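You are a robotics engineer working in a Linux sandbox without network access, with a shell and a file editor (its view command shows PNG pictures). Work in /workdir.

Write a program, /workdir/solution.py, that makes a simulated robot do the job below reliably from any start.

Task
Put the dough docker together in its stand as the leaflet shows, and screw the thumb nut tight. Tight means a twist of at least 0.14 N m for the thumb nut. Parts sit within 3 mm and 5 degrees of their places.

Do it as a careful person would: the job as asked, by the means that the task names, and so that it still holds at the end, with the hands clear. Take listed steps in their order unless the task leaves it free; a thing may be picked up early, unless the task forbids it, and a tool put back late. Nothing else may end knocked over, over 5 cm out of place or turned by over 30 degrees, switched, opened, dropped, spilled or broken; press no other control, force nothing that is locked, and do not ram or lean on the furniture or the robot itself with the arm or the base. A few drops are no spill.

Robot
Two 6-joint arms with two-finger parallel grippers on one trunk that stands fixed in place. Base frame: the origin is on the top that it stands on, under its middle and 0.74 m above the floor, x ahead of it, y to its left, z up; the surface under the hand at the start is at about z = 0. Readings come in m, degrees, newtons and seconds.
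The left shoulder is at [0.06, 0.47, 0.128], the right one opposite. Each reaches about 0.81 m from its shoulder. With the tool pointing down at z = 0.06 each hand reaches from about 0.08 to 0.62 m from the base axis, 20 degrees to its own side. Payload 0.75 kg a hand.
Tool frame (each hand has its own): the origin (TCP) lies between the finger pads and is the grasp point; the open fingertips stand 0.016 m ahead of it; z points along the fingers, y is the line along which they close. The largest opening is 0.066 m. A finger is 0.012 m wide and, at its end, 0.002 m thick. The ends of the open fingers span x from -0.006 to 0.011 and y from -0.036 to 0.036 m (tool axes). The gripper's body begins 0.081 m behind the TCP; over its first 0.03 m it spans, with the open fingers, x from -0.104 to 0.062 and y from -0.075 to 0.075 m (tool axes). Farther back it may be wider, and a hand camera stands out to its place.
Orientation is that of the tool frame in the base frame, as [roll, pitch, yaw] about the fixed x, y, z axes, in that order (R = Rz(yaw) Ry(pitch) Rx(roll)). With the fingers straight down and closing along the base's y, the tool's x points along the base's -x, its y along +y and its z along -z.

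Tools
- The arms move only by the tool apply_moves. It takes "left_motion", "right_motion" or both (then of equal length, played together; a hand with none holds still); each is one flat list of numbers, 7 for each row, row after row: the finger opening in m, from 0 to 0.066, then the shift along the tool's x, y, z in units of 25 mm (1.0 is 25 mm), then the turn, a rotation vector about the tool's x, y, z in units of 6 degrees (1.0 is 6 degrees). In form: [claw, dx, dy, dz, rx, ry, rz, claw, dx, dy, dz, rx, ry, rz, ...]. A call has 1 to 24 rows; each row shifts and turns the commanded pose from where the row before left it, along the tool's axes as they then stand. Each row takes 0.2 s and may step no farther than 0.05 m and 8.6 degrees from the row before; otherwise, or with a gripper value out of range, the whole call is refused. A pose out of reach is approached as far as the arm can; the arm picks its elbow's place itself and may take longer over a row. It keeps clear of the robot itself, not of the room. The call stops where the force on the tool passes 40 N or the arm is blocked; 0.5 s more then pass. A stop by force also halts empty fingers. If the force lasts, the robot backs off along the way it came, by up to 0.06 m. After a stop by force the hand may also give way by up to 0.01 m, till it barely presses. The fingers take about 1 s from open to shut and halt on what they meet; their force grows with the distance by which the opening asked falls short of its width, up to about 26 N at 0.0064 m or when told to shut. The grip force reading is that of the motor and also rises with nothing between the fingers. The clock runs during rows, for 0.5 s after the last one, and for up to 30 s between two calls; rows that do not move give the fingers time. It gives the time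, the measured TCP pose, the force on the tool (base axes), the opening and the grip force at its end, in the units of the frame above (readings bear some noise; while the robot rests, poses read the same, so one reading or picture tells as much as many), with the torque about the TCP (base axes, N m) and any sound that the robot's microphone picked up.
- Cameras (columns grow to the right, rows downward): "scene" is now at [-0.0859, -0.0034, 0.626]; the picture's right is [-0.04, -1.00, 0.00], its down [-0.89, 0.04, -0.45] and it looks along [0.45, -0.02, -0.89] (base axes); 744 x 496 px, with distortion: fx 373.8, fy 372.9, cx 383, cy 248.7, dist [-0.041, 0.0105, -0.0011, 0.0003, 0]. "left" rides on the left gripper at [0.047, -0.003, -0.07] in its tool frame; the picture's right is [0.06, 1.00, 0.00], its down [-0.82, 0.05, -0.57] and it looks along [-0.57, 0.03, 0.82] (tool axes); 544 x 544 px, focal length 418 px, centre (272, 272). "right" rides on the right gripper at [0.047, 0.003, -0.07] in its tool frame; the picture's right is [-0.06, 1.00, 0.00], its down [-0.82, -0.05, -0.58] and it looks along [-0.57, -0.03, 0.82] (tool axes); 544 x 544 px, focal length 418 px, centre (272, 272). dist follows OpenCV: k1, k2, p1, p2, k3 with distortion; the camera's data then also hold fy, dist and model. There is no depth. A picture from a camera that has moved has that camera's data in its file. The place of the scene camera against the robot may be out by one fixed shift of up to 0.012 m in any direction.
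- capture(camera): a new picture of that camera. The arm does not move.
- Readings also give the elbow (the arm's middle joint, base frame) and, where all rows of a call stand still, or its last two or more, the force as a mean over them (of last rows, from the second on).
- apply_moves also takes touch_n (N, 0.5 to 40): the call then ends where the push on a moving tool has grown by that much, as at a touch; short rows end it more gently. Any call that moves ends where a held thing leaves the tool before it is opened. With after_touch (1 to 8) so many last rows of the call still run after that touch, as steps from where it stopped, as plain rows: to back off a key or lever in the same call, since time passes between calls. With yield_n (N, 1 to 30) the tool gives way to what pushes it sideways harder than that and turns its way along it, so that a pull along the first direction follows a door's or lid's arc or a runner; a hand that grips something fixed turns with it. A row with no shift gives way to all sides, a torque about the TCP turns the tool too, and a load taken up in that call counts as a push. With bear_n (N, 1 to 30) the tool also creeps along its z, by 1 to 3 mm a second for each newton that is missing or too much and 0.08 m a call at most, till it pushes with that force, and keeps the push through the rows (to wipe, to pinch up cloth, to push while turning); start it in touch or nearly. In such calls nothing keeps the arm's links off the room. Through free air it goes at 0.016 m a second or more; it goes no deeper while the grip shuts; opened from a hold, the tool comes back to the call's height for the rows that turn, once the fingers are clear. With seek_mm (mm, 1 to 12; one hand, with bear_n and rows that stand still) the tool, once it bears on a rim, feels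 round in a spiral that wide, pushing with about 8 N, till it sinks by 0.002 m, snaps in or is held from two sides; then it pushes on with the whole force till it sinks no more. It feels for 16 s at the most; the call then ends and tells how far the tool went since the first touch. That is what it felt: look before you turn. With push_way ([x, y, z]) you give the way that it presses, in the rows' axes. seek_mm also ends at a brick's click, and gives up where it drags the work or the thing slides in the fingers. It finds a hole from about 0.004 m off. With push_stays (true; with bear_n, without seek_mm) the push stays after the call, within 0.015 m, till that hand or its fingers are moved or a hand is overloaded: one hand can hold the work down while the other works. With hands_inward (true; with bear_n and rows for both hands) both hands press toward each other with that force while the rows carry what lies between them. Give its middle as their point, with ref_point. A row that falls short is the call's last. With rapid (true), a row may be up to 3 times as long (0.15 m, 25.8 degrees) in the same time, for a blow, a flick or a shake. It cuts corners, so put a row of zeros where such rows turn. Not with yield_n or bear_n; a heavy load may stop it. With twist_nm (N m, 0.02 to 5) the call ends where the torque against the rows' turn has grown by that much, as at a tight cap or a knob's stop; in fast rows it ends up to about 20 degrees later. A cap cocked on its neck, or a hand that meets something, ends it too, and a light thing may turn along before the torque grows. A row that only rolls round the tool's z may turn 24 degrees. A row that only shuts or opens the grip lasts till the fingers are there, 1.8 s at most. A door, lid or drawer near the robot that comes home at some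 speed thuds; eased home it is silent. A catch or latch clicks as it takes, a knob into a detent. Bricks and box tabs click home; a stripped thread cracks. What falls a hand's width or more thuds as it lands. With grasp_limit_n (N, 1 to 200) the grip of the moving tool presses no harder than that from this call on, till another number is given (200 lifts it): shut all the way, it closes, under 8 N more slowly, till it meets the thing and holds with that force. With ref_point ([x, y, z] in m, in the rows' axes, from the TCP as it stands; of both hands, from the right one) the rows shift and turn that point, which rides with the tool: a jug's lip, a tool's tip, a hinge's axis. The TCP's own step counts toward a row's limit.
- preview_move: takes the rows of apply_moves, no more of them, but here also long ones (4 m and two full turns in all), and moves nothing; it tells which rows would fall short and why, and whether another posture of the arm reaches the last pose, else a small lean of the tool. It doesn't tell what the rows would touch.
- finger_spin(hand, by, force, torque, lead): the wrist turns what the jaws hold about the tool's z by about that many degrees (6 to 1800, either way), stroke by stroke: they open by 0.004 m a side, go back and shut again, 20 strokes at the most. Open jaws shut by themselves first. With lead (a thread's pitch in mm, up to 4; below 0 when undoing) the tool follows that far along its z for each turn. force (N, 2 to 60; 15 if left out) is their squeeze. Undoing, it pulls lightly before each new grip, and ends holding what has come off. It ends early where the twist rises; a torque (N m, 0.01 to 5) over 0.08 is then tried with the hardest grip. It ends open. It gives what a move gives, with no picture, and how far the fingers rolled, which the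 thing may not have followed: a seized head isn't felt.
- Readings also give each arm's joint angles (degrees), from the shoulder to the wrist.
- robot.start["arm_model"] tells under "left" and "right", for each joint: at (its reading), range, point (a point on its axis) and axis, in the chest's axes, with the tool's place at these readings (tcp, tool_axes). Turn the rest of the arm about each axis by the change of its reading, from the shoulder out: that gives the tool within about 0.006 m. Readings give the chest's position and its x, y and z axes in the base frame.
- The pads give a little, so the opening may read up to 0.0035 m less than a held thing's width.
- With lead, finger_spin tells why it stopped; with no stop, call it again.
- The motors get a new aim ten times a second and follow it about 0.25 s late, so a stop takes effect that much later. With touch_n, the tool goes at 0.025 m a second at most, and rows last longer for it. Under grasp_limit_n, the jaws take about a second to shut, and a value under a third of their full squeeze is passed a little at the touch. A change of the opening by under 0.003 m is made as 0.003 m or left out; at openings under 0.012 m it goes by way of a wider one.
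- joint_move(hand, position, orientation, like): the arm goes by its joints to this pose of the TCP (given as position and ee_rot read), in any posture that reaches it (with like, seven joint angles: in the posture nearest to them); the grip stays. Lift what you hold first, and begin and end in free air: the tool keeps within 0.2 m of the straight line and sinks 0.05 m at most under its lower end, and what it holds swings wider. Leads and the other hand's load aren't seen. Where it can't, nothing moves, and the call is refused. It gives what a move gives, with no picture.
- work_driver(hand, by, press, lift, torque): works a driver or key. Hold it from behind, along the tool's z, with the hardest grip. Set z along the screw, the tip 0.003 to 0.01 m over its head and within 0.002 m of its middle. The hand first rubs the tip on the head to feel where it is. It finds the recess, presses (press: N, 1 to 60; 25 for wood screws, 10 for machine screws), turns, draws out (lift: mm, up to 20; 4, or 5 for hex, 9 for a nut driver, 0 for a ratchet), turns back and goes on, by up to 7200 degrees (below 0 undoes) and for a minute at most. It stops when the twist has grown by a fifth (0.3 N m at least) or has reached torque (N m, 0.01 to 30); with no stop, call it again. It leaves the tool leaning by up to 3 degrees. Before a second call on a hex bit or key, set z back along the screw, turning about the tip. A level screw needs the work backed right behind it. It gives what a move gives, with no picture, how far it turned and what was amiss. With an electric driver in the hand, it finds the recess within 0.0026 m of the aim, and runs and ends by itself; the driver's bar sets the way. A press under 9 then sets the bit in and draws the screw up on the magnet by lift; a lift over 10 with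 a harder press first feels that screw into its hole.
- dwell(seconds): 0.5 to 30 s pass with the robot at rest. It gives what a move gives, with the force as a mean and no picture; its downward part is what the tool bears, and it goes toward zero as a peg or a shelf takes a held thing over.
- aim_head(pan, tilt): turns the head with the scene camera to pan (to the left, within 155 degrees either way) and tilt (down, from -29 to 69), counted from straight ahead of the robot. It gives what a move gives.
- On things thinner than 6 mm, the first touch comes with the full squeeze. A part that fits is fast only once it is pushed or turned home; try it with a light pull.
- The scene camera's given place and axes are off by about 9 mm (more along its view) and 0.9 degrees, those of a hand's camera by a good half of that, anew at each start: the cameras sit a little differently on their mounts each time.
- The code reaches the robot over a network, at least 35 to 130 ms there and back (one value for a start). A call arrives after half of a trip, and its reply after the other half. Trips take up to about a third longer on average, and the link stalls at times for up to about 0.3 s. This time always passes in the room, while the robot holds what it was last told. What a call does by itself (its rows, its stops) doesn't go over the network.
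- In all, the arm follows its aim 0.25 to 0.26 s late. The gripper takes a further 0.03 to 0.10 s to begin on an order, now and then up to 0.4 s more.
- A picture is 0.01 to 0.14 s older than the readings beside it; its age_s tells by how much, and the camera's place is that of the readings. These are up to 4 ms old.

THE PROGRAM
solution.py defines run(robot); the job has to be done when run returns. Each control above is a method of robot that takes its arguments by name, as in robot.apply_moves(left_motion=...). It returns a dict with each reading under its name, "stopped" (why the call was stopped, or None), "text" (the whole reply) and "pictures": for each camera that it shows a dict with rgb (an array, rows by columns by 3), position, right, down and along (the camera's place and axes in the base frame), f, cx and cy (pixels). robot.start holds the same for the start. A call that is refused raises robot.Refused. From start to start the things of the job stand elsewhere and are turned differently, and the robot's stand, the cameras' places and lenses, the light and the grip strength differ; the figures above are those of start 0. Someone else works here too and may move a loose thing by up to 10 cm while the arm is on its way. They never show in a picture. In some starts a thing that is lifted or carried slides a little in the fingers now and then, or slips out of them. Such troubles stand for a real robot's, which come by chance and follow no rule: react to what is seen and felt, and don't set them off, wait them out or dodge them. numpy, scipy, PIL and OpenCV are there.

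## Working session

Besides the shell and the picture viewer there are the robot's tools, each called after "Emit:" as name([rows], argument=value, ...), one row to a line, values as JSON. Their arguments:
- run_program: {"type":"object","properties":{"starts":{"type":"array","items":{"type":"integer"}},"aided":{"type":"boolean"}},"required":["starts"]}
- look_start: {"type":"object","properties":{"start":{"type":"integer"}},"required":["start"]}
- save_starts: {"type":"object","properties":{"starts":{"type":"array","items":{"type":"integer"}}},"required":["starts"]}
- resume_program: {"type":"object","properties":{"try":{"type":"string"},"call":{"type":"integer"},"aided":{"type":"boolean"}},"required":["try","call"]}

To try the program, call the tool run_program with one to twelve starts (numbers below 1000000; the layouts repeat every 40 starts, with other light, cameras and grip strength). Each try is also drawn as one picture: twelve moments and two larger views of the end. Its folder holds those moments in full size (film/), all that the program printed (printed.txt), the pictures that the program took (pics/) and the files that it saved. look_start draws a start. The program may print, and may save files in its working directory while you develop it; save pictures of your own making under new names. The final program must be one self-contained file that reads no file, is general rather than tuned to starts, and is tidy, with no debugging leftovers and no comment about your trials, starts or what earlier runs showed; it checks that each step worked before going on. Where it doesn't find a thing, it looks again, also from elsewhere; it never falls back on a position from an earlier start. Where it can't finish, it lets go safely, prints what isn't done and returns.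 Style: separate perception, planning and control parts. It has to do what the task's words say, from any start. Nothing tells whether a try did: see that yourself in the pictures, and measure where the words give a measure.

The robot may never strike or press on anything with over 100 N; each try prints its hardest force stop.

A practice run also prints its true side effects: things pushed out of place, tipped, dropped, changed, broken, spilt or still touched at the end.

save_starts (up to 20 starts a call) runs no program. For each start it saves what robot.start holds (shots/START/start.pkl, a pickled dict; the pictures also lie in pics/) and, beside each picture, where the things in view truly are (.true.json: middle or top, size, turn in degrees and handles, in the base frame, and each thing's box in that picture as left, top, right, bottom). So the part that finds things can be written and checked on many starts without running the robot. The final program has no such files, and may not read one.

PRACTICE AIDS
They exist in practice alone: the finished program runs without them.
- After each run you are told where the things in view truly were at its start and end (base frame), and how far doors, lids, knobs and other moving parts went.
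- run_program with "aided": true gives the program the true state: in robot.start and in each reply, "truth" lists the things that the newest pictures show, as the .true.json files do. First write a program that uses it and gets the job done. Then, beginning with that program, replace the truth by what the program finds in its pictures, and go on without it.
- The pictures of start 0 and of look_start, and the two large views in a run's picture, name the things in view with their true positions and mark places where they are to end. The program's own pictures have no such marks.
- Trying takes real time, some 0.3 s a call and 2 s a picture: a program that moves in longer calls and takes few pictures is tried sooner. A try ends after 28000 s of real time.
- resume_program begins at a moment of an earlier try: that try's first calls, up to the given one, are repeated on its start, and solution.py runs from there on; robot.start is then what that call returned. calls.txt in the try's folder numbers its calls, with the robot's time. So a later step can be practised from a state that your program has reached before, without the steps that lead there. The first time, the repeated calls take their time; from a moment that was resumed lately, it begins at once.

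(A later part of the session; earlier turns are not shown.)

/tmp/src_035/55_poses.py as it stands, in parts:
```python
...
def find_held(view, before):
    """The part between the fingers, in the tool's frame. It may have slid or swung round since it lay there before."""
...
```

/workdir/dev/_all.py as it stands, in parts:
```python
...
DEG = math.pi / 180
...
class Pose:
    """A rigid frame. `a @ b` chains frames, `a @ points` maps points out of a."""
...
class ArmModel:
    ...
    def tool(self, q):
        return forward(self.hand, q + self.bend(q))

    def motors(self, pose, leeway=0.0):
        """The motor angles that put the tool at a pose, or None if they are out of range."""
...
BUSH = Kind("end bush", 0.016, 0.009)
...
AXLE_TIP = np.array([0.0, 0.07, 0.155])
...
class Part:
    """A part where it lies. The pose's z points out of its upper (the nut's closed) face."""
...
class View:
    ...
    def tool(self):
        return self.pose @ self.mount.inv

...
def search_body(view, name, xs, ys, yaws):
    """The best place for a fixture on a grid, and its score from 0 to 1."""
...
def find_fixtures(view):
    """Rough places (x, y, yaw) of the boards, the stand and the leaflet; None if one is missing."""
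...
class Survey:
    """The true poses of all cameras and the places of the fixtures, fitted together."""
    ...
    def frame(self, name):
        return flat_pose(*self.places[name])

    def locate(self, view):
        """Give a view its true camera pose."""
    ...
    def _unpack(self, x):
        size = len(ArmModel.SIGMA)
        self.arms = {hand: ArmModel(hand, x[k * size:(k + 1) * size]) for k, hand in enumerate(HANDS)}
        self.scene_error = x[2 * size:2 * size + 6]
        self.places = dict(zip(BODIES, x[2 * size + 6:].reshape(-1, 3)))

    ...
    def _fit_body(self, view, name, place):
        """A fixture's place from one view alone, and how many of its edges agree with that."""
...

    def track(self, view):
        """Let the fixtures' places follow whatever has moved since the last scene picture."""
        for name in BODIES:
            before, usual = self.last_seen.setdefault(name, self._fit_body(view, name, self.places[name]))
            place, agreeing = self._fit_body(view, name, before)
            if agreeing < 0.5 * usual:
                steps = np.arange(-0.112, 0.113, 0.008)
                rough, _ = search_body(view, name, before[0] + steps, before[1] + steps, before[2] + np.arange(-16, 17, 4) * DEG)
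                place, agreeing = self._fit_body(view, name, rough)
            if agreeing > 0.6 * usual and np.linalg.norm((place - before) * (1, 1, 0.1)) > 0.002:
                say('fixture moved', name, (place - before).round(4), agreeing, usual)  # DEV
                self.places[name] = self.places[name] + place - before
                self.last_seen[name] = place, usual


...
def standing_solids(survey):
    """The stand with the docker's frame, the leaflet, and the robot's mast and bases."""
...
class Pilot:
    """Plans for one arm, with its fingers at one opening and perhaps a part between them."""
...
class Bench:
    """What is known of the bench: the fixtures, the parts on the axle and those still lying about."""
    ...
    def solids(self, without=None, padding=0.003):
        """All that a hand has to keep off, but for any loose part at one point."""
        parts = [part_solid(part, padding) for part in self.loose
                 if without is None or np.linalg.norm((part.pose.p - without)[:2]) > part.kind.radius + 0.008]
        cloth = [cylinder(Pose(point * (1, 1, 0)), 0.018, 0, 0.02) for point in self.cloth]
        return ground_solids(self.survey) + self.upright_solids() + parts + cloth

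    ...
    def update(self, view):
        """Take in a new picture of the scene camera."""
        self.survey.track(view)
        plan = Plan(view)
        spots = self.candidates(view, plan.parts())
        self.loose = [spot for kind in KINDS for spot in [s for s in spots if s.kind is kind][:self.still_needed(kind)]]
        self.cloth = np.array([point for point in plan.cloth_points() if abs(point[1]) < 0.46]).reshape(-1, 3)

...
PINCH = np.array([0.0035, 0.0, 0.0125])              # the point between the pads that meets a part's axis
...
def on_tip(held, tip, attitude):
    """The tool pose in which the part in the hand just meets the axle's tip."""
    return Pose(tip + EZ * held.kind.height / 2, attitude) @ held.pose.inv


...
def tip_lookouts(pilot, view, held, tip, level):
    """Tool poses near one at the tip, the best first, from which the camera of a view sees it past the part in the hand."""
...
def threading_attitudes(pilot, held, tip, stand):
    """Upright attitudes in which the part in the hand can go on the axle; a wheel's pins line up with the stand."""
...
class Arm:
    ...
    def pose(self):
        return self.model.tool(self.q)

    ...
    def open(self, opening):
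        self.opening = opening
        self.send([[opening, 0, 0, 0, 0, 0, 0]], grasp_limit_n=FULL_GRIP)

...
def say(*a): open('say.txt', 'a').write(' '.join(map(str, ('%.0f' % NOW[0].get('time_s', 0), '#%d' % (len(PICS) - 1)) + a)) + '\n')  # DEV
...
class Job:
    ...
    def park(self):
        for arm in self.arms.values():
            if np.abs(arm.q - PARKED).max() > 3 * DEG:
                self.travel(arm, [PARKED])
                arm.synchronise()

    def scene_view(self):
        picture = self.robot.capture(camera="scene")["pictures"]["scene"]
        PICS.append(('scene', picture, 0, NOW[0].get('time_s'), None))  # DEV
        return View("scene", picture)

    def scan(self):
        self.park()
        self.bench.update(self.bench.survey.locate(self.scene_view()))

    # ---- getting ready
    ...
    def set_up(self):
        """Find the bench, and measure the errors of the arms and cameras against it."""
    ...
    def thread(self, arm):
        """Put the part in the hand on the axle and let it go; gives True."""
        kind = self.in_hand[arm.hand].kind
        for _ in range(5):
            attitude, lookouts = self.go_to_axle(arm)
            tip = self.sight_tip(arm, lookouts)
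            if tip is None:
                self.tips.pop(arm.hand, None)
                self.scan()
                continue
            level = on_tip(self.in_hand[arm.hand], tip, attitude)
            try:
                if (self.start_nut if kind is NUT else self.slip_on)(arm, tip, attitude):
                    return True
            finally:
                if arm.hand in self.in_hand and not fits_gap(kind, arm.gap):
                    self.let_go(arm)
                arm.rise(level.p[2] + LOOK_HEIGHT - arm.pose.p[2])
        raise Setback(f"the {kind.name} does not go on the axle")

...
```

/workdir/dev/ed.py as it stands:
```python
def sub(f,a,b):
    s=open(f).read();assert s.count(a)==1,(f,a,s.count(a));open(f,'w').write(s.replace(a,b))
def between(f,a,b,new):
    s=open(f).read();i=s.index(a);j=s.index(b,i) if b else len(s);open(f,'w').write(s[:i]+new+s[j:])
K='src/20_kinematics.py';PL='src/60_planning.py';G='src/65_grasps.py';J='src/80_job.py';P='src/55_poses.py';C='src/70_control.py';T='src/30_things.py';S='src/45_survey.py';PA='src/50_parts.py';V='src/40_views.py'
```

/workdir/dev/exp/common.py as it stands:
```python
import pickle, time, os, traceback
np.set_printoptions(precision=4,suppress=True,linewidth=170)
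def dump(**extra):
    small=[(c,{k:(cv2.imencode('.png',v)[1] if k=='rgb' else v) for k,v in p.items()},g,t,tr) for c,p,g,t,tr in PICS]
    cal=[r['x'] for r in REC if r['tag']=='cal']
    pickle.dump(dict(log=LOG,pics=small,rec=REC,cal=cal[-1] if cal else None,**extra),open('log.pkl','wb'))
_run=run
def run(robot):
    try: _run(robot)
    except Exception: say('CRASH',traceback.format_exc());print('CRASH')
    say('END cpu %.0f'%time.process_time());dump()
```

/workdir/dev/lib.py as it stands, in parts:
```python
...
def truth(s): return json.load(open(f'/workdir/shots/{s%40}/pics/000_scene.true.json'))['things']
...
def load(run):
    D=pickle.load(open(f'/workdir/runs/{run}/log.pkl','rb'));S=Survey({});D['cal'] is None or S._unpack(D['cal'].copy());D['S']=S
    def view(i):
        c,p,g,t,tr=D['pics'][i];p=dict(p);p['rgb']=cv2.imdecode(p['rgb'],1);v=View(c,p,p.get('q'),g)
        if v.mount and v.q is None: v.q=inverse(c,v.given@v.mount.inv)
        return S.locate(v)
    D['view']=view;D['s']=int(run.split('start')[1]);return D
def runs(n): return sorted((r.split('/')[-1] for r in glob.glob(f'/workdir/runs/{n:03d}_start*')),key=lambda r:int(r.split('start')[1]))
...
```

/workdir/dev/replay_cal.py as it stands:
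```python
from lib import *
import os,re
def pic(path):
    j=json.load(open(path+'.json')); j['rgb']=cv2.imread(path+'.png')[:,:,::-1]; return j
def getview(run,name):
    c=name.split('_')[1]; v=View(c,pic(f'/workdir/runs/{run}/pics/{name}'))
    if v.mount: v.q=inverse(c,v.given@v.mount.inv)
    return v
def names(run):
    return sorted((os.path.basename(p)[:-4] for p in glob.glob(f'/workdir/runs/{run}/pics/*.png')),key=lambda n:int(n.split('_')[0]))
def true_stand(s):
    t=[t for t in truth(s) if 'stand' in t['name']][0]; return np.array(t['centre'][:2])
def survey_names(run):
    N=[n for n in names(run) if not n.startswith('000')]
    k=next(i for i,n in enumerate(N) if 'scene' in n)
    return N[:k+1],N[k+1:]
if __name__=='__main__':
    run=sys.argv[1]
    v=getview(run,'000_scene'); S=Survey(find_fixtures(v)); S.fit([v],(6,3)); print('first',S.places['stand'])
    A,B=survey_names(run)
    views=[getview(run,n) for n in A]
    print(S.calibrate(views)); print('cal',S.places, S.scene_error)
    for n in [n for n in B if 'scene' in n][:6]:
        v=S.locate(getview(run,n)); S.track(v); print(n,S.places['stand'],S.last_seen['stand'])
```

View /tmp/o.png

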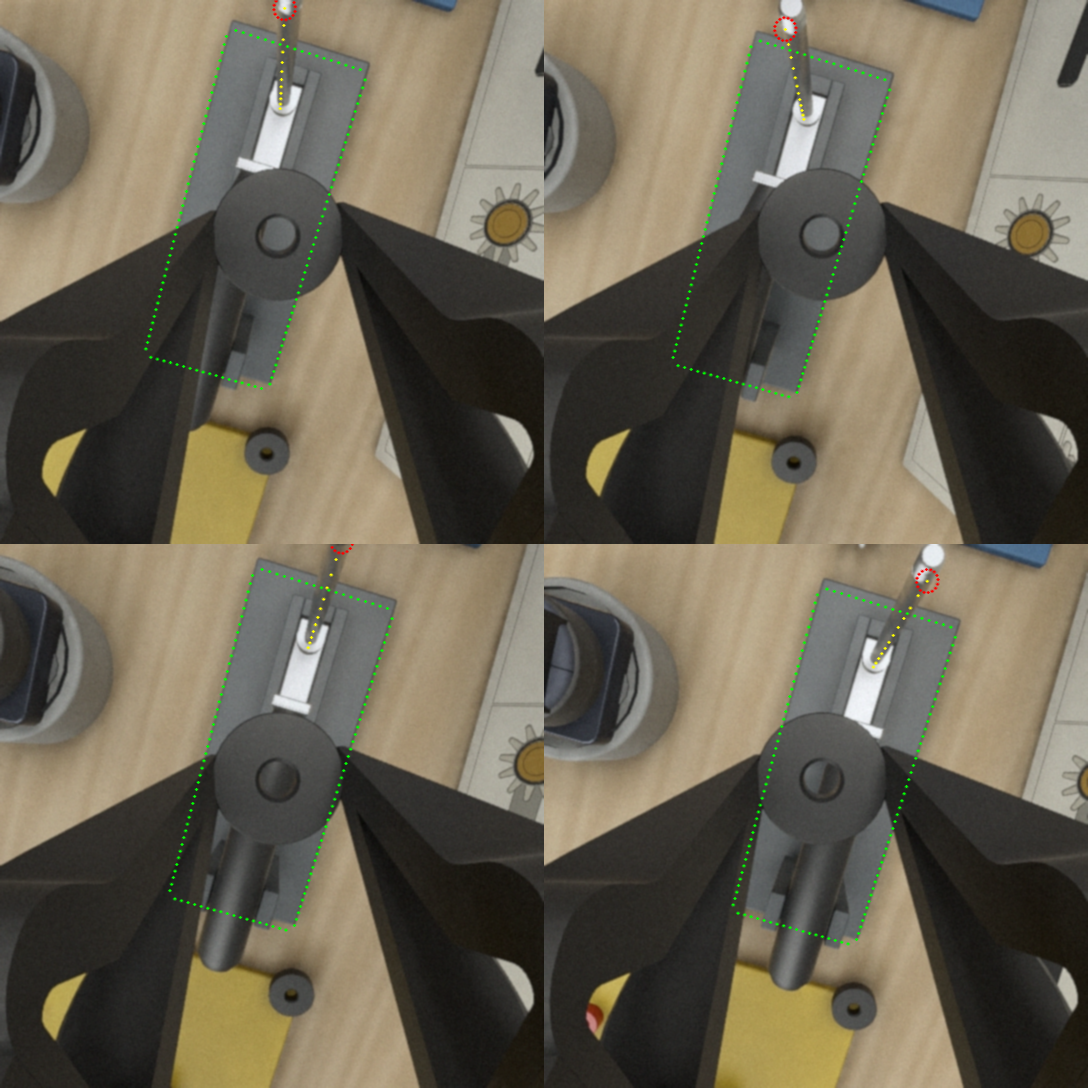

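```bash
cd /workdir/dev; sed -n 195,222p src/65_grasps.py; cat src/70_control.py | sed -n 1,175p; grep -n "class Bench" -A60 src/65_grasps.py | head -90; sed -n 118,145p ../runs/035_start1018/calls.txt
```

```text
LOOK_HEIGHT = 0.02                                   # of a part over the axle's tip while the tip is sought
THREADING_DEPTH = 0.02


def on_tip(held, tip, attitude):
    """The tool pose in which the part in the hand just meets the axle's tip."""
    return Pose(tip + EZ * held.kind.height / 2, attitude) @ held.pose.inv


def beside_tip(held, tip, attitude):
    """The like pose with the part's face on the tip, off centre towards one finger so that it cannot swing between them."""
    level = on_tip(held, tip, attitude)
    across = level.R[:, 1]
    return level.shifted(math.copysign(0.005, across[0]) * across)


def next_aim(misses):
    """Where the axle's tip most likely is, counted from where it was seen, after the nut has missed it at some places."""
    places = np.array(list(itertools.product(np.arange(-10, 11), np.arange(-10, 11), [0]))) * 0.0003

    def near(point):
        return np.exp(-np.sum((places - point) ** 2, axis=1) / (2 * 0.001 ** 2))

    chances = near(0) * np.prod([1 - near(miss) for miss in misses], axis=0)
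    return places[chances.argmax()]

# =============================================================================
# Control
# =============================================================================

TRAVEL_SPEED = 0.17
GENTLE_GRIP, WHEEL_GRIP, FULL_GRIP = 7, 16, 200      # N


def within(across, height, degrees):
    """Tolerances for a pose: level, upright and in attitude."""
    return np.r_[across, across, height, [degrees * DEG] * 3]


class Setback(Exception):
    """A step that did not work out."""


MISHAPS = (Setback, ValueError, LookupError, cv2.error)      # the last three: a picture with too little in it to work on


def rows_between(start, poses, gap):
    """The rows of a move through some poses, in the robot's own units."""
    rows = []
    for a, b in zip([start] + poses, poses):
        step = a.inv @ b
        rows.append([gap, *(step.p / 0.025), *(rotvec(step.R) / (6 * DEG))])
    return rows


def flattened(rows):
    return [float(value) for row in rows for value in row]


def subdivided(hand, start, postures, step, turn):
    """More postures along the same way, so that the tool makes no longer step than those given."""
    path = []
    for a, b in zip([start] + postures, postures):
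        poses = [forward(hand, a + share * (b - a)) for share in np.linspace(0, 1, 7)]
        pace = max(max(np.linalg.norm(v.p - u.p) / step, np.linalg.norm(rotvec(u.R.T @ v.R)) / turn)
                   for u, v in zip(poses, poses[1:]))
        count = int(6 * pace) + 1
        path += [a + (k + 1) / count * (b - a) for k in range(count)]
    return path


class Slack:
    """How far each joint's command has to lead it, backwards and forwards, before it moves."""

    PER_LOAD = np.array([[0, -0.245, -0.17, -0.8, -0.3, 0], [0, -0.09, -0.02, -0.8, -0.3, 0]]) * DEG
    LIGHT = np.array([True, False, False, True, True, True])

    def __init__(self, hand):
        self.hand = hand
        self.direction = np.zeros(6)
        self.unloaded = np.array([[-0.12, -0.8, -0.3, -0.1, -0.15, -0.1], [0.12, 0.4, 0.3, 0.1, 0.15, 0.1]]) * DEG

    def leads(self, q):
        return self.unloaded + self.PER_LOAD * gravity_torques(self.hand, q)

    def command(self, q, change):
        backwards, forwards = self.leads(q)
        return q + np.where(change > 2e-4, forwards, np.where(change < -2e-4, backwards, (backwards + forwards) / 2))

    def learn(self, command, q, wanted, change):
        """Learn from the joints that went the way they were to go, and from the light ones that stayed put."""
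        errors = np.clip(command - q - self.leads(q), -0.5 * DEG, 0.5 * DEG)
        for way, sign in enumerate((-1, 1)):
            moved = (sign * wanted > 0) & (sign * change > 0.15 * DEG)
            stuck = (sign * wanted > 0.08 * DEG) & ~moved & (sign * errors[way] > 0) & self.LIGHT
            self.unloaded[way] += (0.35 * moved + 0.6 * stuck) * errors[way]
            self.direction[moved] = sign


class Arm:
    """Moves one arm and takes its pictures. Poses are true ones, postures are motor angles."""

    def __init__(self, robot, hand, survey):
        self.robot, self.hand, self.survey = robot, hand, survey
        self.slack = Slack(hand)
        self.opening, self.view = MAX_GAP, None
        self.note(robot.start)
        self.aim, self.in_step = self.reading, False

    @property
    def model(self):
        return self.survey.arms[self.hand]

    @property
    def pose(self):
        return self.model.tool(self.q)

    def note(self, reply):
        turn = Rotation.from_euler("xyz", reply[self.hand + "_ee_rot"], degrees=True).as_matrix()
        self.reading = Pose(reply[self.hand + "_position"], turn)
        self.q = inverse(self.hand, self.reading)
        self.gap = reply[self.hand + "_finger_gap"]
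        self.twist = -float(self.reading.axis @ reply[self.hand + "_ft_torque"])
        self.reply = NOW[0] = reply  # DEV

    def call(self, control, **arguments):
        try:
            reply = control(**arguments)
        except self.robot.Refused as refusal:
            self.aim, self.in_step = self.reading, False
            raise Setback(f"a move of the {self.hand} arm was refused: {refusal}") from refusal
        self.note(reply)
        return reply

    def send(self, rows, **options):
        """Play some rows; gives False if they ended at a rising twist, as asked for."""
        for first in range(0, len(rows), 24):
            reply = self.call(self.robot.apply_moves, **{self.hand + "_motion": flattened(rows[first:first + 24])}, **options)
            if reply["stopped"] or "out of reach" in reply["text"]:
                self.aim, self.in_step = self.reading, "is now the measured one" in (reply["stopped"] or "")
                if "twist_nm" in options and "torque grew" in reply["text"]:
                    return False
                raise Setback(f"the {self.hand} arm was stopped: {reply['stopped'] or 'out of reach'}")
        return True

    def commands(self, postures, speed):
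        """The postures that the arm passes row by row, and those that it has to be told for that."""
        path = subdivided(self.hand, self.q, postures, 0.2 * speed, 7.5 * DEG)
        led = [self.slack.command(b, b - a) for a, b in zip([self.q] + path, path)]
        return path, subdivided(self.hand, inverse(self.hand, self.aim), led, 0.047, 8.3 * DEG)

    def allows(self, postures):
        """Whether the robot itself finds all these postures in reach and clear of its own body."""
        commands = self.commands(postures, TRAVEL_SPEED)[1]
        poses = [forward(self.hand, q) for q in commands[:-12][::len(commands) // 12 + 1] + commands[-12:]]
        rows = rows_between(self.aim, poses, self.opening)
        try:
            return "fall short" not in self.robot.preview_move(**{self.hand + "_motion": flattened(rows)})["text"]
        except self.robot.Refused:
            return False

    def follow(self, postures, speed=TRAVEL_SPEED):
        """Pass through some postures, leading each joint by its slack."""
        path, commands = self.commands(postures, speed)
        poses = [forward(self.hand, q) for q in commands]
        rows, before = rows_between(self.aim, poses, self.opening), self.q
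        self.aim = poses[-1]
        self.send(rows)
        self.slack.learn(commands[-1], self.q, path[-1] - ([before] + path)[-2], self.q - before)
        LOG.append((self.hand, self.reply['time_s'], before, path[-1], commands[-1], self.q, speed, len(rows)))  # DEV

    def synchronise(self):
        """Make the robot's commanded pose the one that is kept here, from which it strays at the bounds of its reach."""
        angles, before = Rotation.from_matrix(self.aim.R).as_euler("xyz", degrees=True), self.q
        self.call(self.robot.joint_move, hand=self.hand, position=flattened([self.aim.p]), orientation=flattened([angles]))
        self.in_step = True
        say('  sync', self.hand, ((self.q - before) / DEG).round(2))  # DEV
        if np.abs(self.q - before).max() > 0.7 * DEG:
            self.slack = Slack(self.hand)

    def glide(self, goal, speed=0.06):
        """Go to a pose along a straight line."""
        path = [self.model.motors(pose, JOINT_LEEWAY) for pose in poses_between(self.pose, goal)]
        if path[-1] is None:
            raise Setback(f"the {self.hand} arm cannot reach that far")
        self.follow([q for q in path if q is not None], speed)

    def rise(self, height):
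        """Lift the tool straight up, or by the shoulder alone where the arm is too short for that."""
        goal = self.pose.shifted(height * EZ)
        if self.model.motors(goal, JOINT_LEEWAY) is not None:
            self.glide(goal)
        else:
            reach = np.hypot(*(goal.p - chain(self.hand, self.q)[1][0])[:2])
            self.follow([self.q - np.r_[0, height / reach, 0, 0, 0, 0]], 0.06)

    def roll(self, angle, step, **options):
        """Turn the last joint alone, clockwise as seen from the wrist."""
        count = max(1, math.ceil(abs(angle) / step - 1e-6))
        self.aim = self.aim @ Pose(R=rot(EZ * angle))
        return self.send([[self.opening, 0, 0, 0, 0, 0, angle / count / (6 * DEG)]] * count, **options)
8:class Bench:
9-    """What is known of the bench: the fixtures, the parts on the axle and those still lying about."""
10-
11-    def __init__(self, survey):
12-        self.survey = survey
13-        self.mounted = []
14-        self.loose = []
15-        self.cloth = np.zeros((0, 3))
16-        self.false_spots, self.troublesome = [], []
17-
18-    @property
19-    def stand(self):
20-        return self.survey.frame("stand")
21-
22-    @property
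23-    def stack_top(self):
24-        return SHOULDER_HEIGHT + sum(kind.height for kind in self.mounted)
25-
26-    def seat(self, kind):
27-        """Where the next part comes to lie on the axle."""
28-        return self.stand @ Pose((*AXLE_TIP[:2], self.stack_top + kind.height / 2))
29-
30-    def upright_solids(self):
31-        return standing_solids(self.survey) + axle_solids(self.survey, self.mounted)
32-
33-    def solids(self, without=None, padding=0.003):
34-        """All that a hand has to keep off, but for any loose part at one point."""
35-        parts = [part_solid(part, padding) for part in self.loose
36-                 if without is None or np.linalg.norm((part.pose.p - without)[:2]) > part.kind.radius + 0.008]
37-        cloth = [cylinder(Pose(point * (1, 1, 0)), 0.018, 0, 0.02) for point in self.cloth]
38-        return ground_solids(self.survey) + self.upright_solids() + parts + cloth
39-
40-    def candidates(self, view, spots):
41-        """Those spots of a view that can be loose parts, the likeliest first."""
42-        upright, boards = Obstacles(self.upright_solids()), Obstacles(ground_solids(self.survey)[:2])
43-        likely = []
44-        for spot in spots:
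45-            point = spot.pose.p
46-            hidden = upright.distances(np.linspace(point, view.pose.p, 120)).min() < 0.003
47-            known = any(kind is spot.kind and np.linalg.norm(point - other) < 0.015 for kind, other in self.false_spots)
48-            support = spot.support * (0.4 if boards.distances(point[None])[0] > 0.035 else 1)
49-            if support > LEAST_SPOT[spot.kind] and point[0] > -0.09 and abs(point[1]) < 0.5 and not hidden and not known:
50-                likely.append(Part(spot.kind, spot.pose, support))
51-        return sorted(likely, key=lambda spot: -spot.support)
52-
53-    def update(self, view):
54-        """Take in a new picture of the scene camera."""
55-        self.survey.track(view)
56-        plan = Plan(view)
57-        spots = self.candidates(view, plan.parts())
58-        self.loose = [spot for kind in KINDS for spot in [s for s in spots if s.kind is kind][:self.still_needed(kind)]]
59-        self.cloth = np.array([point for point in plan.cloth_points() if abs(point[1]) < 0.46]).reshape(-1, 3)
60-
61-    def still_needed(self, kind):
62-        return LEAFLET_ORDER.count(kind) - self.mounted.count(kind)
63-
64-    def easiest(self, kind):
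65-        """The loose part of a kind to go for next, or None."""
66-        def burden(spot):
67-            failures = sum(np.linalg.norm((spot.pose.p - point)[:2]) < 0.02 for point in self.troublesome)
68-            return failures - min(spot.support, 0.2) * 4 - spot.pose.p[0]
118 133.8 s dwell
119 133.8 s capture
120 135.2 s apply_moves
121 136.2 s dwell
122 136.3 s capture
123 136.5 s preview_move
124 140.3 s apply_moves
125 141.1 s joint_move
126 141.1 s capture
127 142.2 s preview_move
128 146.0 s apply_moves
129 147.1 s dwell
130 147.1 s capture
131 148.2 s apply_moves
132 149.3 s dwell
133 149.3 s capture
134 150.9 s apply_moves
135 152.0 s dwell
136 152.1 s capture
137 153.4 s apply_moves
138 154.5 s dwell
139 154.5 s capture
140 154.8 s preview_move
141 158.5 s apply_moves
142 159.3 s joint_move
143 159.3 s capture
144 160.5 s preview_move
145 164.3 s apply_moves
```

```bash
cd /workdir/dev; grep -n "def find_held" -A32 src/55_poses.py; cat > tip1018c.py <<'EOF'
from replay_cal import *
run='035_start1018'
S=Survey({}); S._unpack(pickle.load(open('/tmp/S1018.pkl','rb')))
Bn=Bench(S);F=S.frame('stand');tip=F@AXLE_TIP
v=S.locate(getview(run,'132_right')); v.gap=0.031
held=Part(BUSH,Pose(PINCH,v.tool.R.T))
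for _ in range(3): held=find_held(v,held)
print(held.pose.p,held.support,PINCH, 'world',v.tool@held.pose.p, 'tip',tip)
pilot=Pilot(S.arms['right'],Bn.solids(),0.031,held)
for att in threading_attitudes(Pilot(S.arms['right'],standing_solids(S),0.031,held),held,tip,F)[:3]:
    level=on_tip(held,tip,att)
    L=tip_lookouts(pilot,v,held,tip,level)
    print('level',level.p,[((l.p-level.p)*1000).round() for l in L])
    for l in L: print('   ',l.p,(S.arms['right'].motors(l)/DEG).round(1))
for n in ['132_right','135_right','138_right','142_right']:
    w=S.locate(getview(run,n)); print(n,w.tool.p,(w.q/DEG).round(1))
EOF
python3 tip1018c.py
```

```text
237:def find_held(view, before):
238-    """The part between the fingers, in the tool's frame. It may have slid or swung round since it lay there before."""
239-    sightings = [Sighting(view, before.kind, view.mount)]
240-    sigma = np.r_[[5 * DEG] * 3, [0.002] * 3]
241-    swings = sorted(range(-66, 67, 6), key=abs) if before.kind is NUT else (0, -10, 10, -20, 20)
242-    slid, *swung = sightings[0].search(before.pose.p, 0.006, [rot(EY * swing * DEG) @ before.pose.R for swing in swings])
243-    held, other = (best_of(refine(sightings, guess.pose, sigma, reaches) for guess in guesses
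244-                           for reaches in ((10, 6, 4, 2.5, 2), (6, 4, 4, 2.5, 2))) for guesses in ((before, slid), swung))
245-    return other if other.support > 1.25 * held.support else held
246-
247-
248-def fits_gap(kind, gap):
249-    """Whether the fingers' opening is that of a sound grip across a part."""
250-    return -0.004 < gap - 2 * kind.radius < 0.0015
251-
252-
253-def find_stacked(view, kind, seat):
254-    """The part that best fits a view near its seat on the axle."""
255-    sightings = [Sighting(view, kind)]
256-    sigma = np.r_[[(3 if kind is NUT else 1) * DEG] * 2, 6 * DEG, 0.002, 0.002, 0.002]
257-    hits = sorted(sightings[0].search(seat.p, 0.004, [seat.R @ spin for spin in spins(kind)]), key=lambda hit: -hit.support)
258-    return best_of(refine(sightings, pose, sigma) for pose in [seat] + [hit.pose for hit in hits[:3]])
259-
260-
261-def find_tip(view, guess, spread):
262-    """The middle of the axle's flat end, an even disc with a rim, and how clearly it shows."""
263-    steps = np.arange(-spread, spread + 1e-4, 0.0003)
264-    centres = guess + np.array(list(itertools.product(steps, steps, [0])))
265-
266-    def shades(radius):
267-        return sample(view.image, view.project(centres[:, None] + radius * RIM[::2]))
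268-
269-    face = np.concatenate([shades(0.0005), shades(0.0014), shades(TIP_RADIUS - 0.0007)], axis=1)
[ 0.0021 -0.0002  0.0151] 0.6586795945015382 [0.0035 0.     0.0125] world [ 0.1855 -0.0057  0.1814] tip [0.1707 0.0555 0.155 ]
level [0.1753 0.0484 0.1722] [array([ 15., -25.,  20.]), array([ 25., -15.,  20.]), array([  0., -30.,  20.]), array([30.,  0., 20.])]
    [0.1903 0.0234 0.1922] [ 68.4  17.9  77.   22.4  66.5 114.6]
    [0.2003 0.0334 0.1922] [ 67.7  20.8  72.7  22.4  68.1 114.5]
    [0.1753 0.0184 0.1922] [ 69.9  15.8  80.2  22.1  64.9 115.7]
    [0.2053 0.0484 0.1922] [ 67.9  24.3  67.1  22.1  70.  115.5]
level [0.1769 0.0498 0.1722] [array([ 15., -25.,  20.]), array([ 25., -15.,  20.]), array([  0., -30.,  20.]), array([30.,  0., 20.])]
    [0.1919 0.0248 0.1922] [ 66.9  22.7  69.6  25.2  75.4 100.1]
    [0.2019 0.0348 0.1922] [ 66.3  25.8  64.6  25.2  77.4 100.4]
    [0.1769 0.0198 0.1922] [ 68.4  20.4  73.2  25.1  73.6 100.9]
    [0.2069 0.0498 0.1922] [ 66.5  29.8  58.   25.   79.7 101.6]
level [0.1782 0.0516 0.1722] [array([ 15., -25.,  20.]), array([ 25., -15.,  20.]), array([30.,  0., 20.]), array([25., 15., 20.])]
    [0.1932 0.0266 0.1922] [66.3 28.6 60.  26.4 85.5 87.5]
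    [0.2032 0.0366 0.1922] [65.8 32.2 53.9 26.4 88.  88.1]
    [0.2082 0.0516 0.1922] [66.  37.2 45.1 26.6 91.2 89.9]
    [0.2032 0.0666 0.1922] [67.1 41.9 36.7 26.7 94.1 92.6]
132_right [ 0.1883 -0.0137  0.194 ] [ 68.5   7.8  91.3  19.3  57.6 127.3]
135_right [ 0.1989 -0.005   0.1935] [ 67.5  10.2  88.2  19.8  58.6 126.6]
138_right [ 0.1731 -0.0201  0.1928] [ 70.2   5.7  94.3  18.8  56.2 129.1]
142_right [ 0.1586 -0.0139  0.1939] [ 72.4   5.8  94.1  18.3  55.6 131.4]
```

```bash
cd /workdir/dev; cat > peaks.py <<'EOF'
from replay_cal import *
v=getview('035_start1018','000_scene')
pl=find_fixtures(v);x,y=(pl['blue'][:2]+pl['yellow'][:2])/2
xs=x+np.arange(-0.06,0.12,0.006);ys=y+np.arange(-0.05,0.05,0.008);yaws=np.arange(-15,16,3)*DEG
for yy in ys:
    p,s=search_body(v,'stand',xs,[yy],yaws); print(p,round(s,3))
print('fine')
for yy in np.arange(-0.07,0.01,0.002):
    p,s=search_body(v,'stand',np.arange(0.165,0.18,0.002),[yy],np.arange(-3,3.1,1)*DEG); print(p,round(s,3))
EOF
python3 peaks.py
```

```text
[ 0.1758 -0.057   0.    ] 0.757
[ 0.1758 -0.049   0.    ] 0.741
[ 0.1698 -0.041   0.1047] 0.689
[ 0.1698 -0.033   0.1047] 0.755
[ 0.1758 -0.025   0.    ] 0.845
[ 0.1758 -0.017   0.    ] 0.949
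[ 0.1758 -0.009   0.    ] 0.943
[ 0.1698 -0.001   0.0524] 0.734
[0.1758 0.007  0.    ] 0.641
[0.1698 0.015  0.0524] 0.614
[0.1698 0.023  0.0524] 0.602
[0.1698 0.031  0.0524] 0.557
[0.1698 0.039  0.0524] 0.534
fine
[ 0.175  -0.07    0.0524] 0.636
[ 0.175  -0.068   0.0524] 0.672
[ 0.177  -0.066   0.0175] 0.717
[ 0.175  -0.064   0.0524] 0.735
[ 0.175  -0.062   0.0524] 0.738
[ 0.175  -0.06    0.0524] 0.742
[ 0.175  -0.058   0.0524] 0.753
[ 0.175  -0.056   0.0524] 0.767
[ 0.175  -0.054   0.0349] 0.779
[ 0.175  -0.052   0.0175] 0.784
[ 0.175 -0.05   0.   ] 0.775
[ 0.175  -0.048   0.0349] 0.714
[ 0.175  -0.046   0.0349] 0.662
[ 0.173  -0.044   0.0524] 0.647
[ 0.173  -0.042   0.0524] 0.665
[ 0.173  -0.04    0.0524] 0.691
[ 0.175  -0.038   0.0349] 0.71
[ 0.173  -0.036   0.0524] 0.729
[ 0.173  -0.034   0.0524] 0.746
[ 0.173  -0.032   0.0524] 0.766
[ 0.173  -0.03    0.0524] 0.785
[ 0.175  -0.028   0.0175] 0.798
[ 0.175  -0.026   0.0175] 0.823
[ 0.175  -0.024   0.0175] 0.87
[ 0.175  -0.022   0.0175] 0.927
[ 0.175  -0.02    0.0175] 0.951
[ 0.173  -0.018   0.0524] 0.953
[ 0.173  -0.016   0.0524] 0.954
[ 0.173  -0.014   0.0524] 0.953
[ 0.173  -0.012   0.0524] 0.952
[ 0.175  -0.01    0.0175] 0.951
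[ 0.175  -0.008   0.0175] 0.946
[ 0.173  -0.006   0.0524] 0.916
[ 0.173  -0.004   0.0524] 0.841
[ 0.173  -0.002   0.0524] 0.769
[0.173  0.     0.0524] 0.723
[0.173  0.002  0.0349] 0.694
[0.173  0.004  0.0349] 0.672
[0.173  0.006  0.0349] 0.654
[0.173  0.008  0.0349] 0.639
```

```bash
cd /workdir/dev; cat build.py; cat exp/e10.py | head -60; ls exp
```

```text
import glob,sys
src=''.join(open(f).read() for f in sorted(glob.glob('/workdir/dev/src/*.py')))
if sys.argv[1]=='final':
    src=''.join(l for l in src.splitlines(True) if not l.rstrip().endswith('# DEV')).rstrip()+'\n'
else:
    src+='\n'+open('/workdir/dev/exp/common.py').read()+'\n'+open(f'/workdir/dev/exp/{sys.argv[1]}.py').read()
compile(src,'solution.py','exec')
open('/workdir/solution.py','w').write(src);print(len(src.splitlines()),'lines')
def _run(robot):
    job=Job(robot);job.set_up()
    rng=np.random.default_rng(int(abs(robot.start['left_position'][0])*1e4+abs(robot.start['right_position'][1])*1e7))
    start=job.start_nut;bad=rng.random()<0.6
    def biased(arm,tip,attitude):
        if bad:
            b=heading(rng.uniform(0,6.28))*0.0018;tip=tip+b;say('BIAS',mm(b))
        return start(arm,tip,attitude)
    job.start_nut=biased
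    for _ in range(4):
        arm=job.attempt(job.fetch,NUT)
        if arm: break
    job.attempt(job.thread,arm)
    say('SEEN',job.attempt(job.is_on_axle,arm,BUSH))
common.py
dev.py
e1.py
e10.py
e2.py
e3.py
e4.py
e5.py
e6.py
e7.py
e8.py
e9.py
```

```bash
cd /workdir/dev; cat exp/common.py; cat > exp/e11.py <<'EOF'
def _run(robot):
    fit=Survey.fit
    def logged(self,views,reaches):
        out=None
        for r in reaches:
            out=fit(self,views,(r,)) if False else None
        say('before fit',self.places['stand'].round(4),len(views))
        out=fit(self,views,reaches)
        say('after fit',self.places['stand'].round(4),out)
        return out
    Survey.fit=logged
    job=Job(robot);job.set_up()
    for _ in range(2):
        job.scan(); say('scan',job.bench.survey.places['stand'].round(4),job.bench.survey.last_seen['stand'])
EOF
python3 build.py e11
```

```text
import pickle, time, os, traceback
np.set_printoptions(precision=4,suppress=True,linewidth=170)
def dump(**extra):
    small=[(c,{k:(cv2.imencode('.png',v)[1] if k=='rgb' else v) for k,v in p.items()},g,t,tr) for c,p,g,t,tr in PICS]
    cal=[r['x'] for r in REC if r['tag']=='cal']
    pickle.dump(dict(log=LOG,pics=small,rec=REC,cal=cal[-1] if cal else None,**extra),open('log.pkl','wb'))
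_run=run
def run(robot):
    try: _run(robot)
    except Exception: say('CRASH',traceback.format_exc());print('CRASH')
    say('END cpu %.0f'%time.process_time());dump()
2323 lines
```

Emit:
run_program(starts=[1018], aided=true)

```text
start 1018: the program ran to its end; ended at 93 s after 88 calls; force stops 0; side effects: none; picture: runs/036_start1018/film.png
truly, at the start (base frame, m): end bush middle [0.223, -0.167, 0.013], turned 133.0 degrees; pin wheel middle [0.133, 0.146, 0.014], turned -164.0 degrees; spacer ring middle [0.097, -0.157, 0.01], turned 173.0 degrees; pin wheel middle [0.069, 0.272, 0.014], turned -15.0 degrees; spacer ring middle [0.042, -0.233, 0.013], turned 134.0 degrees; pin wheel middle [-0.007, 0.273, 0.014], turned -14.0 degrees; spacer ring middle [0.205, -0.325, 0.01], turned 178.0 degrees; pin wheel middle [0.01, 0.198, 0.014], turned 84.0 degrees; spacer ring middle [0.018, -0.187, 0.013], turned -155.0 degrees; pin wheel middle [0.205, 0.193, 0.014], turned -90.0 degrees; end bush middle [0.121, -0.215, 0.013], turned -148.0 degrees; thumb nut middle [0.151, -0.277, 0.017], turned -78.0 degrees; dough docker leaflet middle [0.381, 0.064, 0.133], turned -86.0 degrees; docker handle middle [0.167, -0.025, 0.084], turned -90.0 degrees; docker stand middle [0.167, -0.01, 0.045], turned -90.0 degrees; blue wheel board middle [0.117, 0.24, 0.004], turned -90.0 degrees
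truly, at the end (base frame, m): end bush middle [0.223, -0.167, 0.013], turned 133.0 degrees; pin wheel middle [0.133, 0.146, 0.014], turned -164.0 degrees; spacer ring middle [0.097, -0.157, 0.01], turned 173.0 degrees; pin wheel middle [0.069, 0.272, 0.014], turned -15.0 degrees; spacer ring middle [0.042, -0.233, 0.013], turned 134.0 degrees; pin wheel middle [-0.007, 0.273, 0.014], turned -14.0 degrees; spacer ring middle [0.205, -0.325, 0.01], turned 178.0 degrees; pin wheel middle [0.01, 0.198, 0.014], turned 84.0 degrees; spacer ring middle [0.018, -0.187, 0.013], turned -155.0 degrees; pin wheel middle [0.205, 0.193, 0.014], turned -90.0 degrees; end bush middle [0.121, -0.215, 0.013], turned -148.0 degrees; thumb nut middle [0.151, -0.277, 0.017], turned -78.0 degrees; dough docker leaflet middle [0.381, 0.064, 0.133], turned -86.0 degrees; blue wheel board middle [0.117, 0.24, 0.004], turned -90.0 degrees; napkin middle [0.312, -0.521, 0.016], its own corners [[0.352, -0.553, 0.001], [0.3, -0.612, 0.016], [0.208, -0.491, 0.001], [0.41, -0.395, 0.001]], 34% lying open; yellow parts board middle [0.096, -0.238, 0.004], turned -90.0 degrees
```

```bash
cd /workdir/dev; python3 build.py final; cmp ../solution.py /tmp/solution_035.py && echo "final restored"; cat ../runs/036_start1018/say.txt; cat ../runs/036_start1018/printed.txt; wc -l ../runs/036_start1018/calls.txt; sed -n 1,104p ../runs/035_start1018/calls.txt | awk '{print $1,$2,$4}' | tail -22; tail -8 ../runs/036_start1018/calls.txt
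```

```text
2247 lines
final restored
0 #-1 before fit [ 0.1758 -0.017   0.    ] 1
0 #-1 after fit [ 0.1716 -0.0162  0.0362] {}
4 #-1   sync left [-0.14 -0.13  0.37 -0.09 -0.14 -0.65]
6 #-1   sync right [-0.13 -0.11  0.22 -0.1  -0.01 -0.14]
46 #8   sync left [ 0.03  0.02 -0.21 -0.1   0.29 -0.09]
88 #17   sync right [-0.18  0.01 -0.44  0.1   0.32 -0.36]
88 #18 before fit [ 0.1716 -0.0162  0.0362] 19
88 #18 after fit [ 0.1686 -0.052  -0.0164] {'left': np.float64(0.9695307739183425), 'right': np.float64(0.9512877939529675)}
88 #18 cal {'left': 0.97, 'right': 0.95} 18
88 #19 scan [ 0.1686 -0.052  -0.0164] (array([ 0.1689, -0.0551, -0.0172]), np.int64(62))
88 #20 scan [ 0.1686 -0.052  -0.0164] (array([ 0.1689, -0.0551, -0.0172]), np.int64(62))
88 #20 END cpu 9
88 ../runs/036_start1018/calls.txt
83 83.6 preview_move
84 88.0 apply_moves
85 88.7 joint_move
86 88.8 capture
87 93.3 capture
88 94.3 preview_move
89 97.8 apply_moves
90 98.9 dwell
91 98.9 capture
92 99.3 preview_move
93 104.7 apply_moves
94 105.5 apply_moves
95 106.5 dwell
96 106.6 capture
97 107.7 preview_move
98 112.9 apply_moves
99 114.1 apply_moves
100 115.2 dwell
101 115.2 capture
102 116.6 apply_moves
103 117.4 apply_moves
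104 118.2 apply_moves
81 82.7 s dwell
82 82.8 s capture
83 82.8 s preview_move
84 87.2 s apply_moves
85 88.0 s joint_move
86 88.0 s capture
87 92.2 s capture
88 93.0 s capture
```

```bash
cd /workdir/dev; PYTHONPATH=. python3 - <<'EOF'
from ed import *
sub(S,'''    def track(self, view):
        """Let the fixtures' places follow whatever has moved since the last scene picture."""
''','''    def track(self, view, doubted=None):
        """Let the fixtures' places follow whatever has moved since the last scene picture; one in doubt is sought afresh."""
''')
sub(S,'''            if agreeing < 0.5 * usual:
''','''            if agreeing < 0.5 * usual or name == doubted:
''')
sub(S,'''                place, agreeing = self._fit_body(view, name, rough)
''','''                place, agreeing = max((place, agreeing), self._fit_body(view, name, rough), key=lambda fit: fit[1])
''')
sub(G,'''    def update(self, view):
        """Take in a new picture of the scene camera."""
        self.survey.track(view)
''','''    def update(self, view, doubted=None):
        """Take in a new picture of the scene camera."""
        self.survey.track(view, doubted)
''')
sub(J,'''    def scan(self):
        self.park()
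        self.bench.update(self.bench.survey.locate(self.scene_view()))
''','''    def scan(self, doubted=None):
        self.park()
        self.bench.update(self.bench.survey.locate(self.scene_view()), doubted)
''')
sub(J,'''                self.tips.pop(arm.hand, None)
                self.scan()
''','''                self.tips.pop(arm.hand, None)
                self.scan(doubted="stand")
''')
EOF
python3 - <<'EOF'
s=open('/workdir/dev/replay_cal.py').read()
s=s.replace("""    t=[t for t in truth(s) if 'stand' in t['name']][0]; return np.array(t['centre'][:2])""","""    t=[t for t in truth(s) if 'stand' in t['name']]
    return np.array(t[0]['centre'][:2]) if t else np.array([np.nan,np.nan])""")
open('/workdir/dev/replay_cal.py','w').write(s)
EOF
time python3 calcheck.py 32 31 28 26 25 23 22 21 19 > /tmp/calcheck.txt 2>&1; wc -l /tmp/calcheck.txt; python3 - <<'EOF'
import re,numpy as np
rows=[]
for l in open('/tmp/calcheck.txt'):
    if '_start' not in l: print(l.rstrip()); continue
    v=[float(x) for x in re.findall(r'-?\d+\.?\d*|nan',l.split(' ',1)[1])]
    rows.append(v)
    if max(v[-2:])>0.8 or min(v[9:11])<0.85 or abs(v[7])>5 or v[12]<0.6: print(l.rstrip())
R=np.array(rows); print(len(R),'max |y err| old',np.nanmax(abs(R[:,4])),'new',np.nanmax(abs(R[:,7])),'first',np.nanmax(abs(R[:,:3]),0))
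EOF
```

```text
104 /tmp/calcheck.txt
031_start434 [ -1.9 -10.2   0.5] [9.4 1.3 0.1] [9.2 0.3 0.1] [0.91 0.91] 501 0.73 [1.  0.8]
025_start240 [ 0.3 -5.8 -0. ] [ 0.4 -1.1  0.2] [ 0.1 -1.   0.1] [0.94 0.92] 531 0.8 [0.2 1. ]
025_start354 [-9.1  9.4  1.1] [10.5 -0.3 -0.1] [10.6  0.6 -0.1] [0.89 0.91] 641 0.74 [1.1 0.5]
022_start90 [ 16.8 -21.6   2.3] [  5.6 -56.   -0.6] [ 6.3 -1.7 -0.5] [0.92 0.95] 844 0.86 [53.1 54.8]
022_start108 [18.7 -0.9 -0.2] [1.  1.1 0.3] [1.1 0.4 0.4] [0.93 0.91] 567 0.81 [0.6 1. ]
104 max |y err| old 56.0 new 3.8 first [22.1 23.6  3.7]
real	4m59.474s
user	9m43.527s
sys	0m4.164s
```

```bash
cd /workdir/dev; cat > doubtcheck.py <<'EOF'
import os
os.environ['OMP_NUM_THREADS']=os.environ['OPENBLAS_NUM_THREADS']='1'
from replay_cal import *
cv2.setNumThreads(1)
_all.say=lambda *a:None
def one(run):
    D=load(run);S=D['S']
    K=[i for i,p in enumerate(D['pics']) if p[0]=='scene'][1:]
    t=true_stand(D['s']);out=[(S.places['stand'][:2]-t)*1e3];p0=S.places['stand'].copy()
    S.track(D['view'](K[0]))
    for i in K[1::max(1,len(K)//4)]:
        t0=time.time();S.track(D['view'](i),'stand');out.append((S.places['stand']-p0)*(1e3,1e3,1/DEG))
    return run,[o.round(1).tolist() for o in out],round(time.time()-t0,1)
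from multiprocessing import Pool
with Pool(2) as P:
    for o in P.imap(one,['036_start1018','022_start90']+runs(33)+runs(31)[:6]): print(*o,flush=True)
EOF
python3 doubtcheck.py
```

```text
Traceback (most recent call last):
  File "/workdir/dev/doubtcheck.py", line 5, in <module>
    _all.say=lambda *a:None
    ^^^^
NameError: name '_all' is not defined. Did you mean: 'all'?
```

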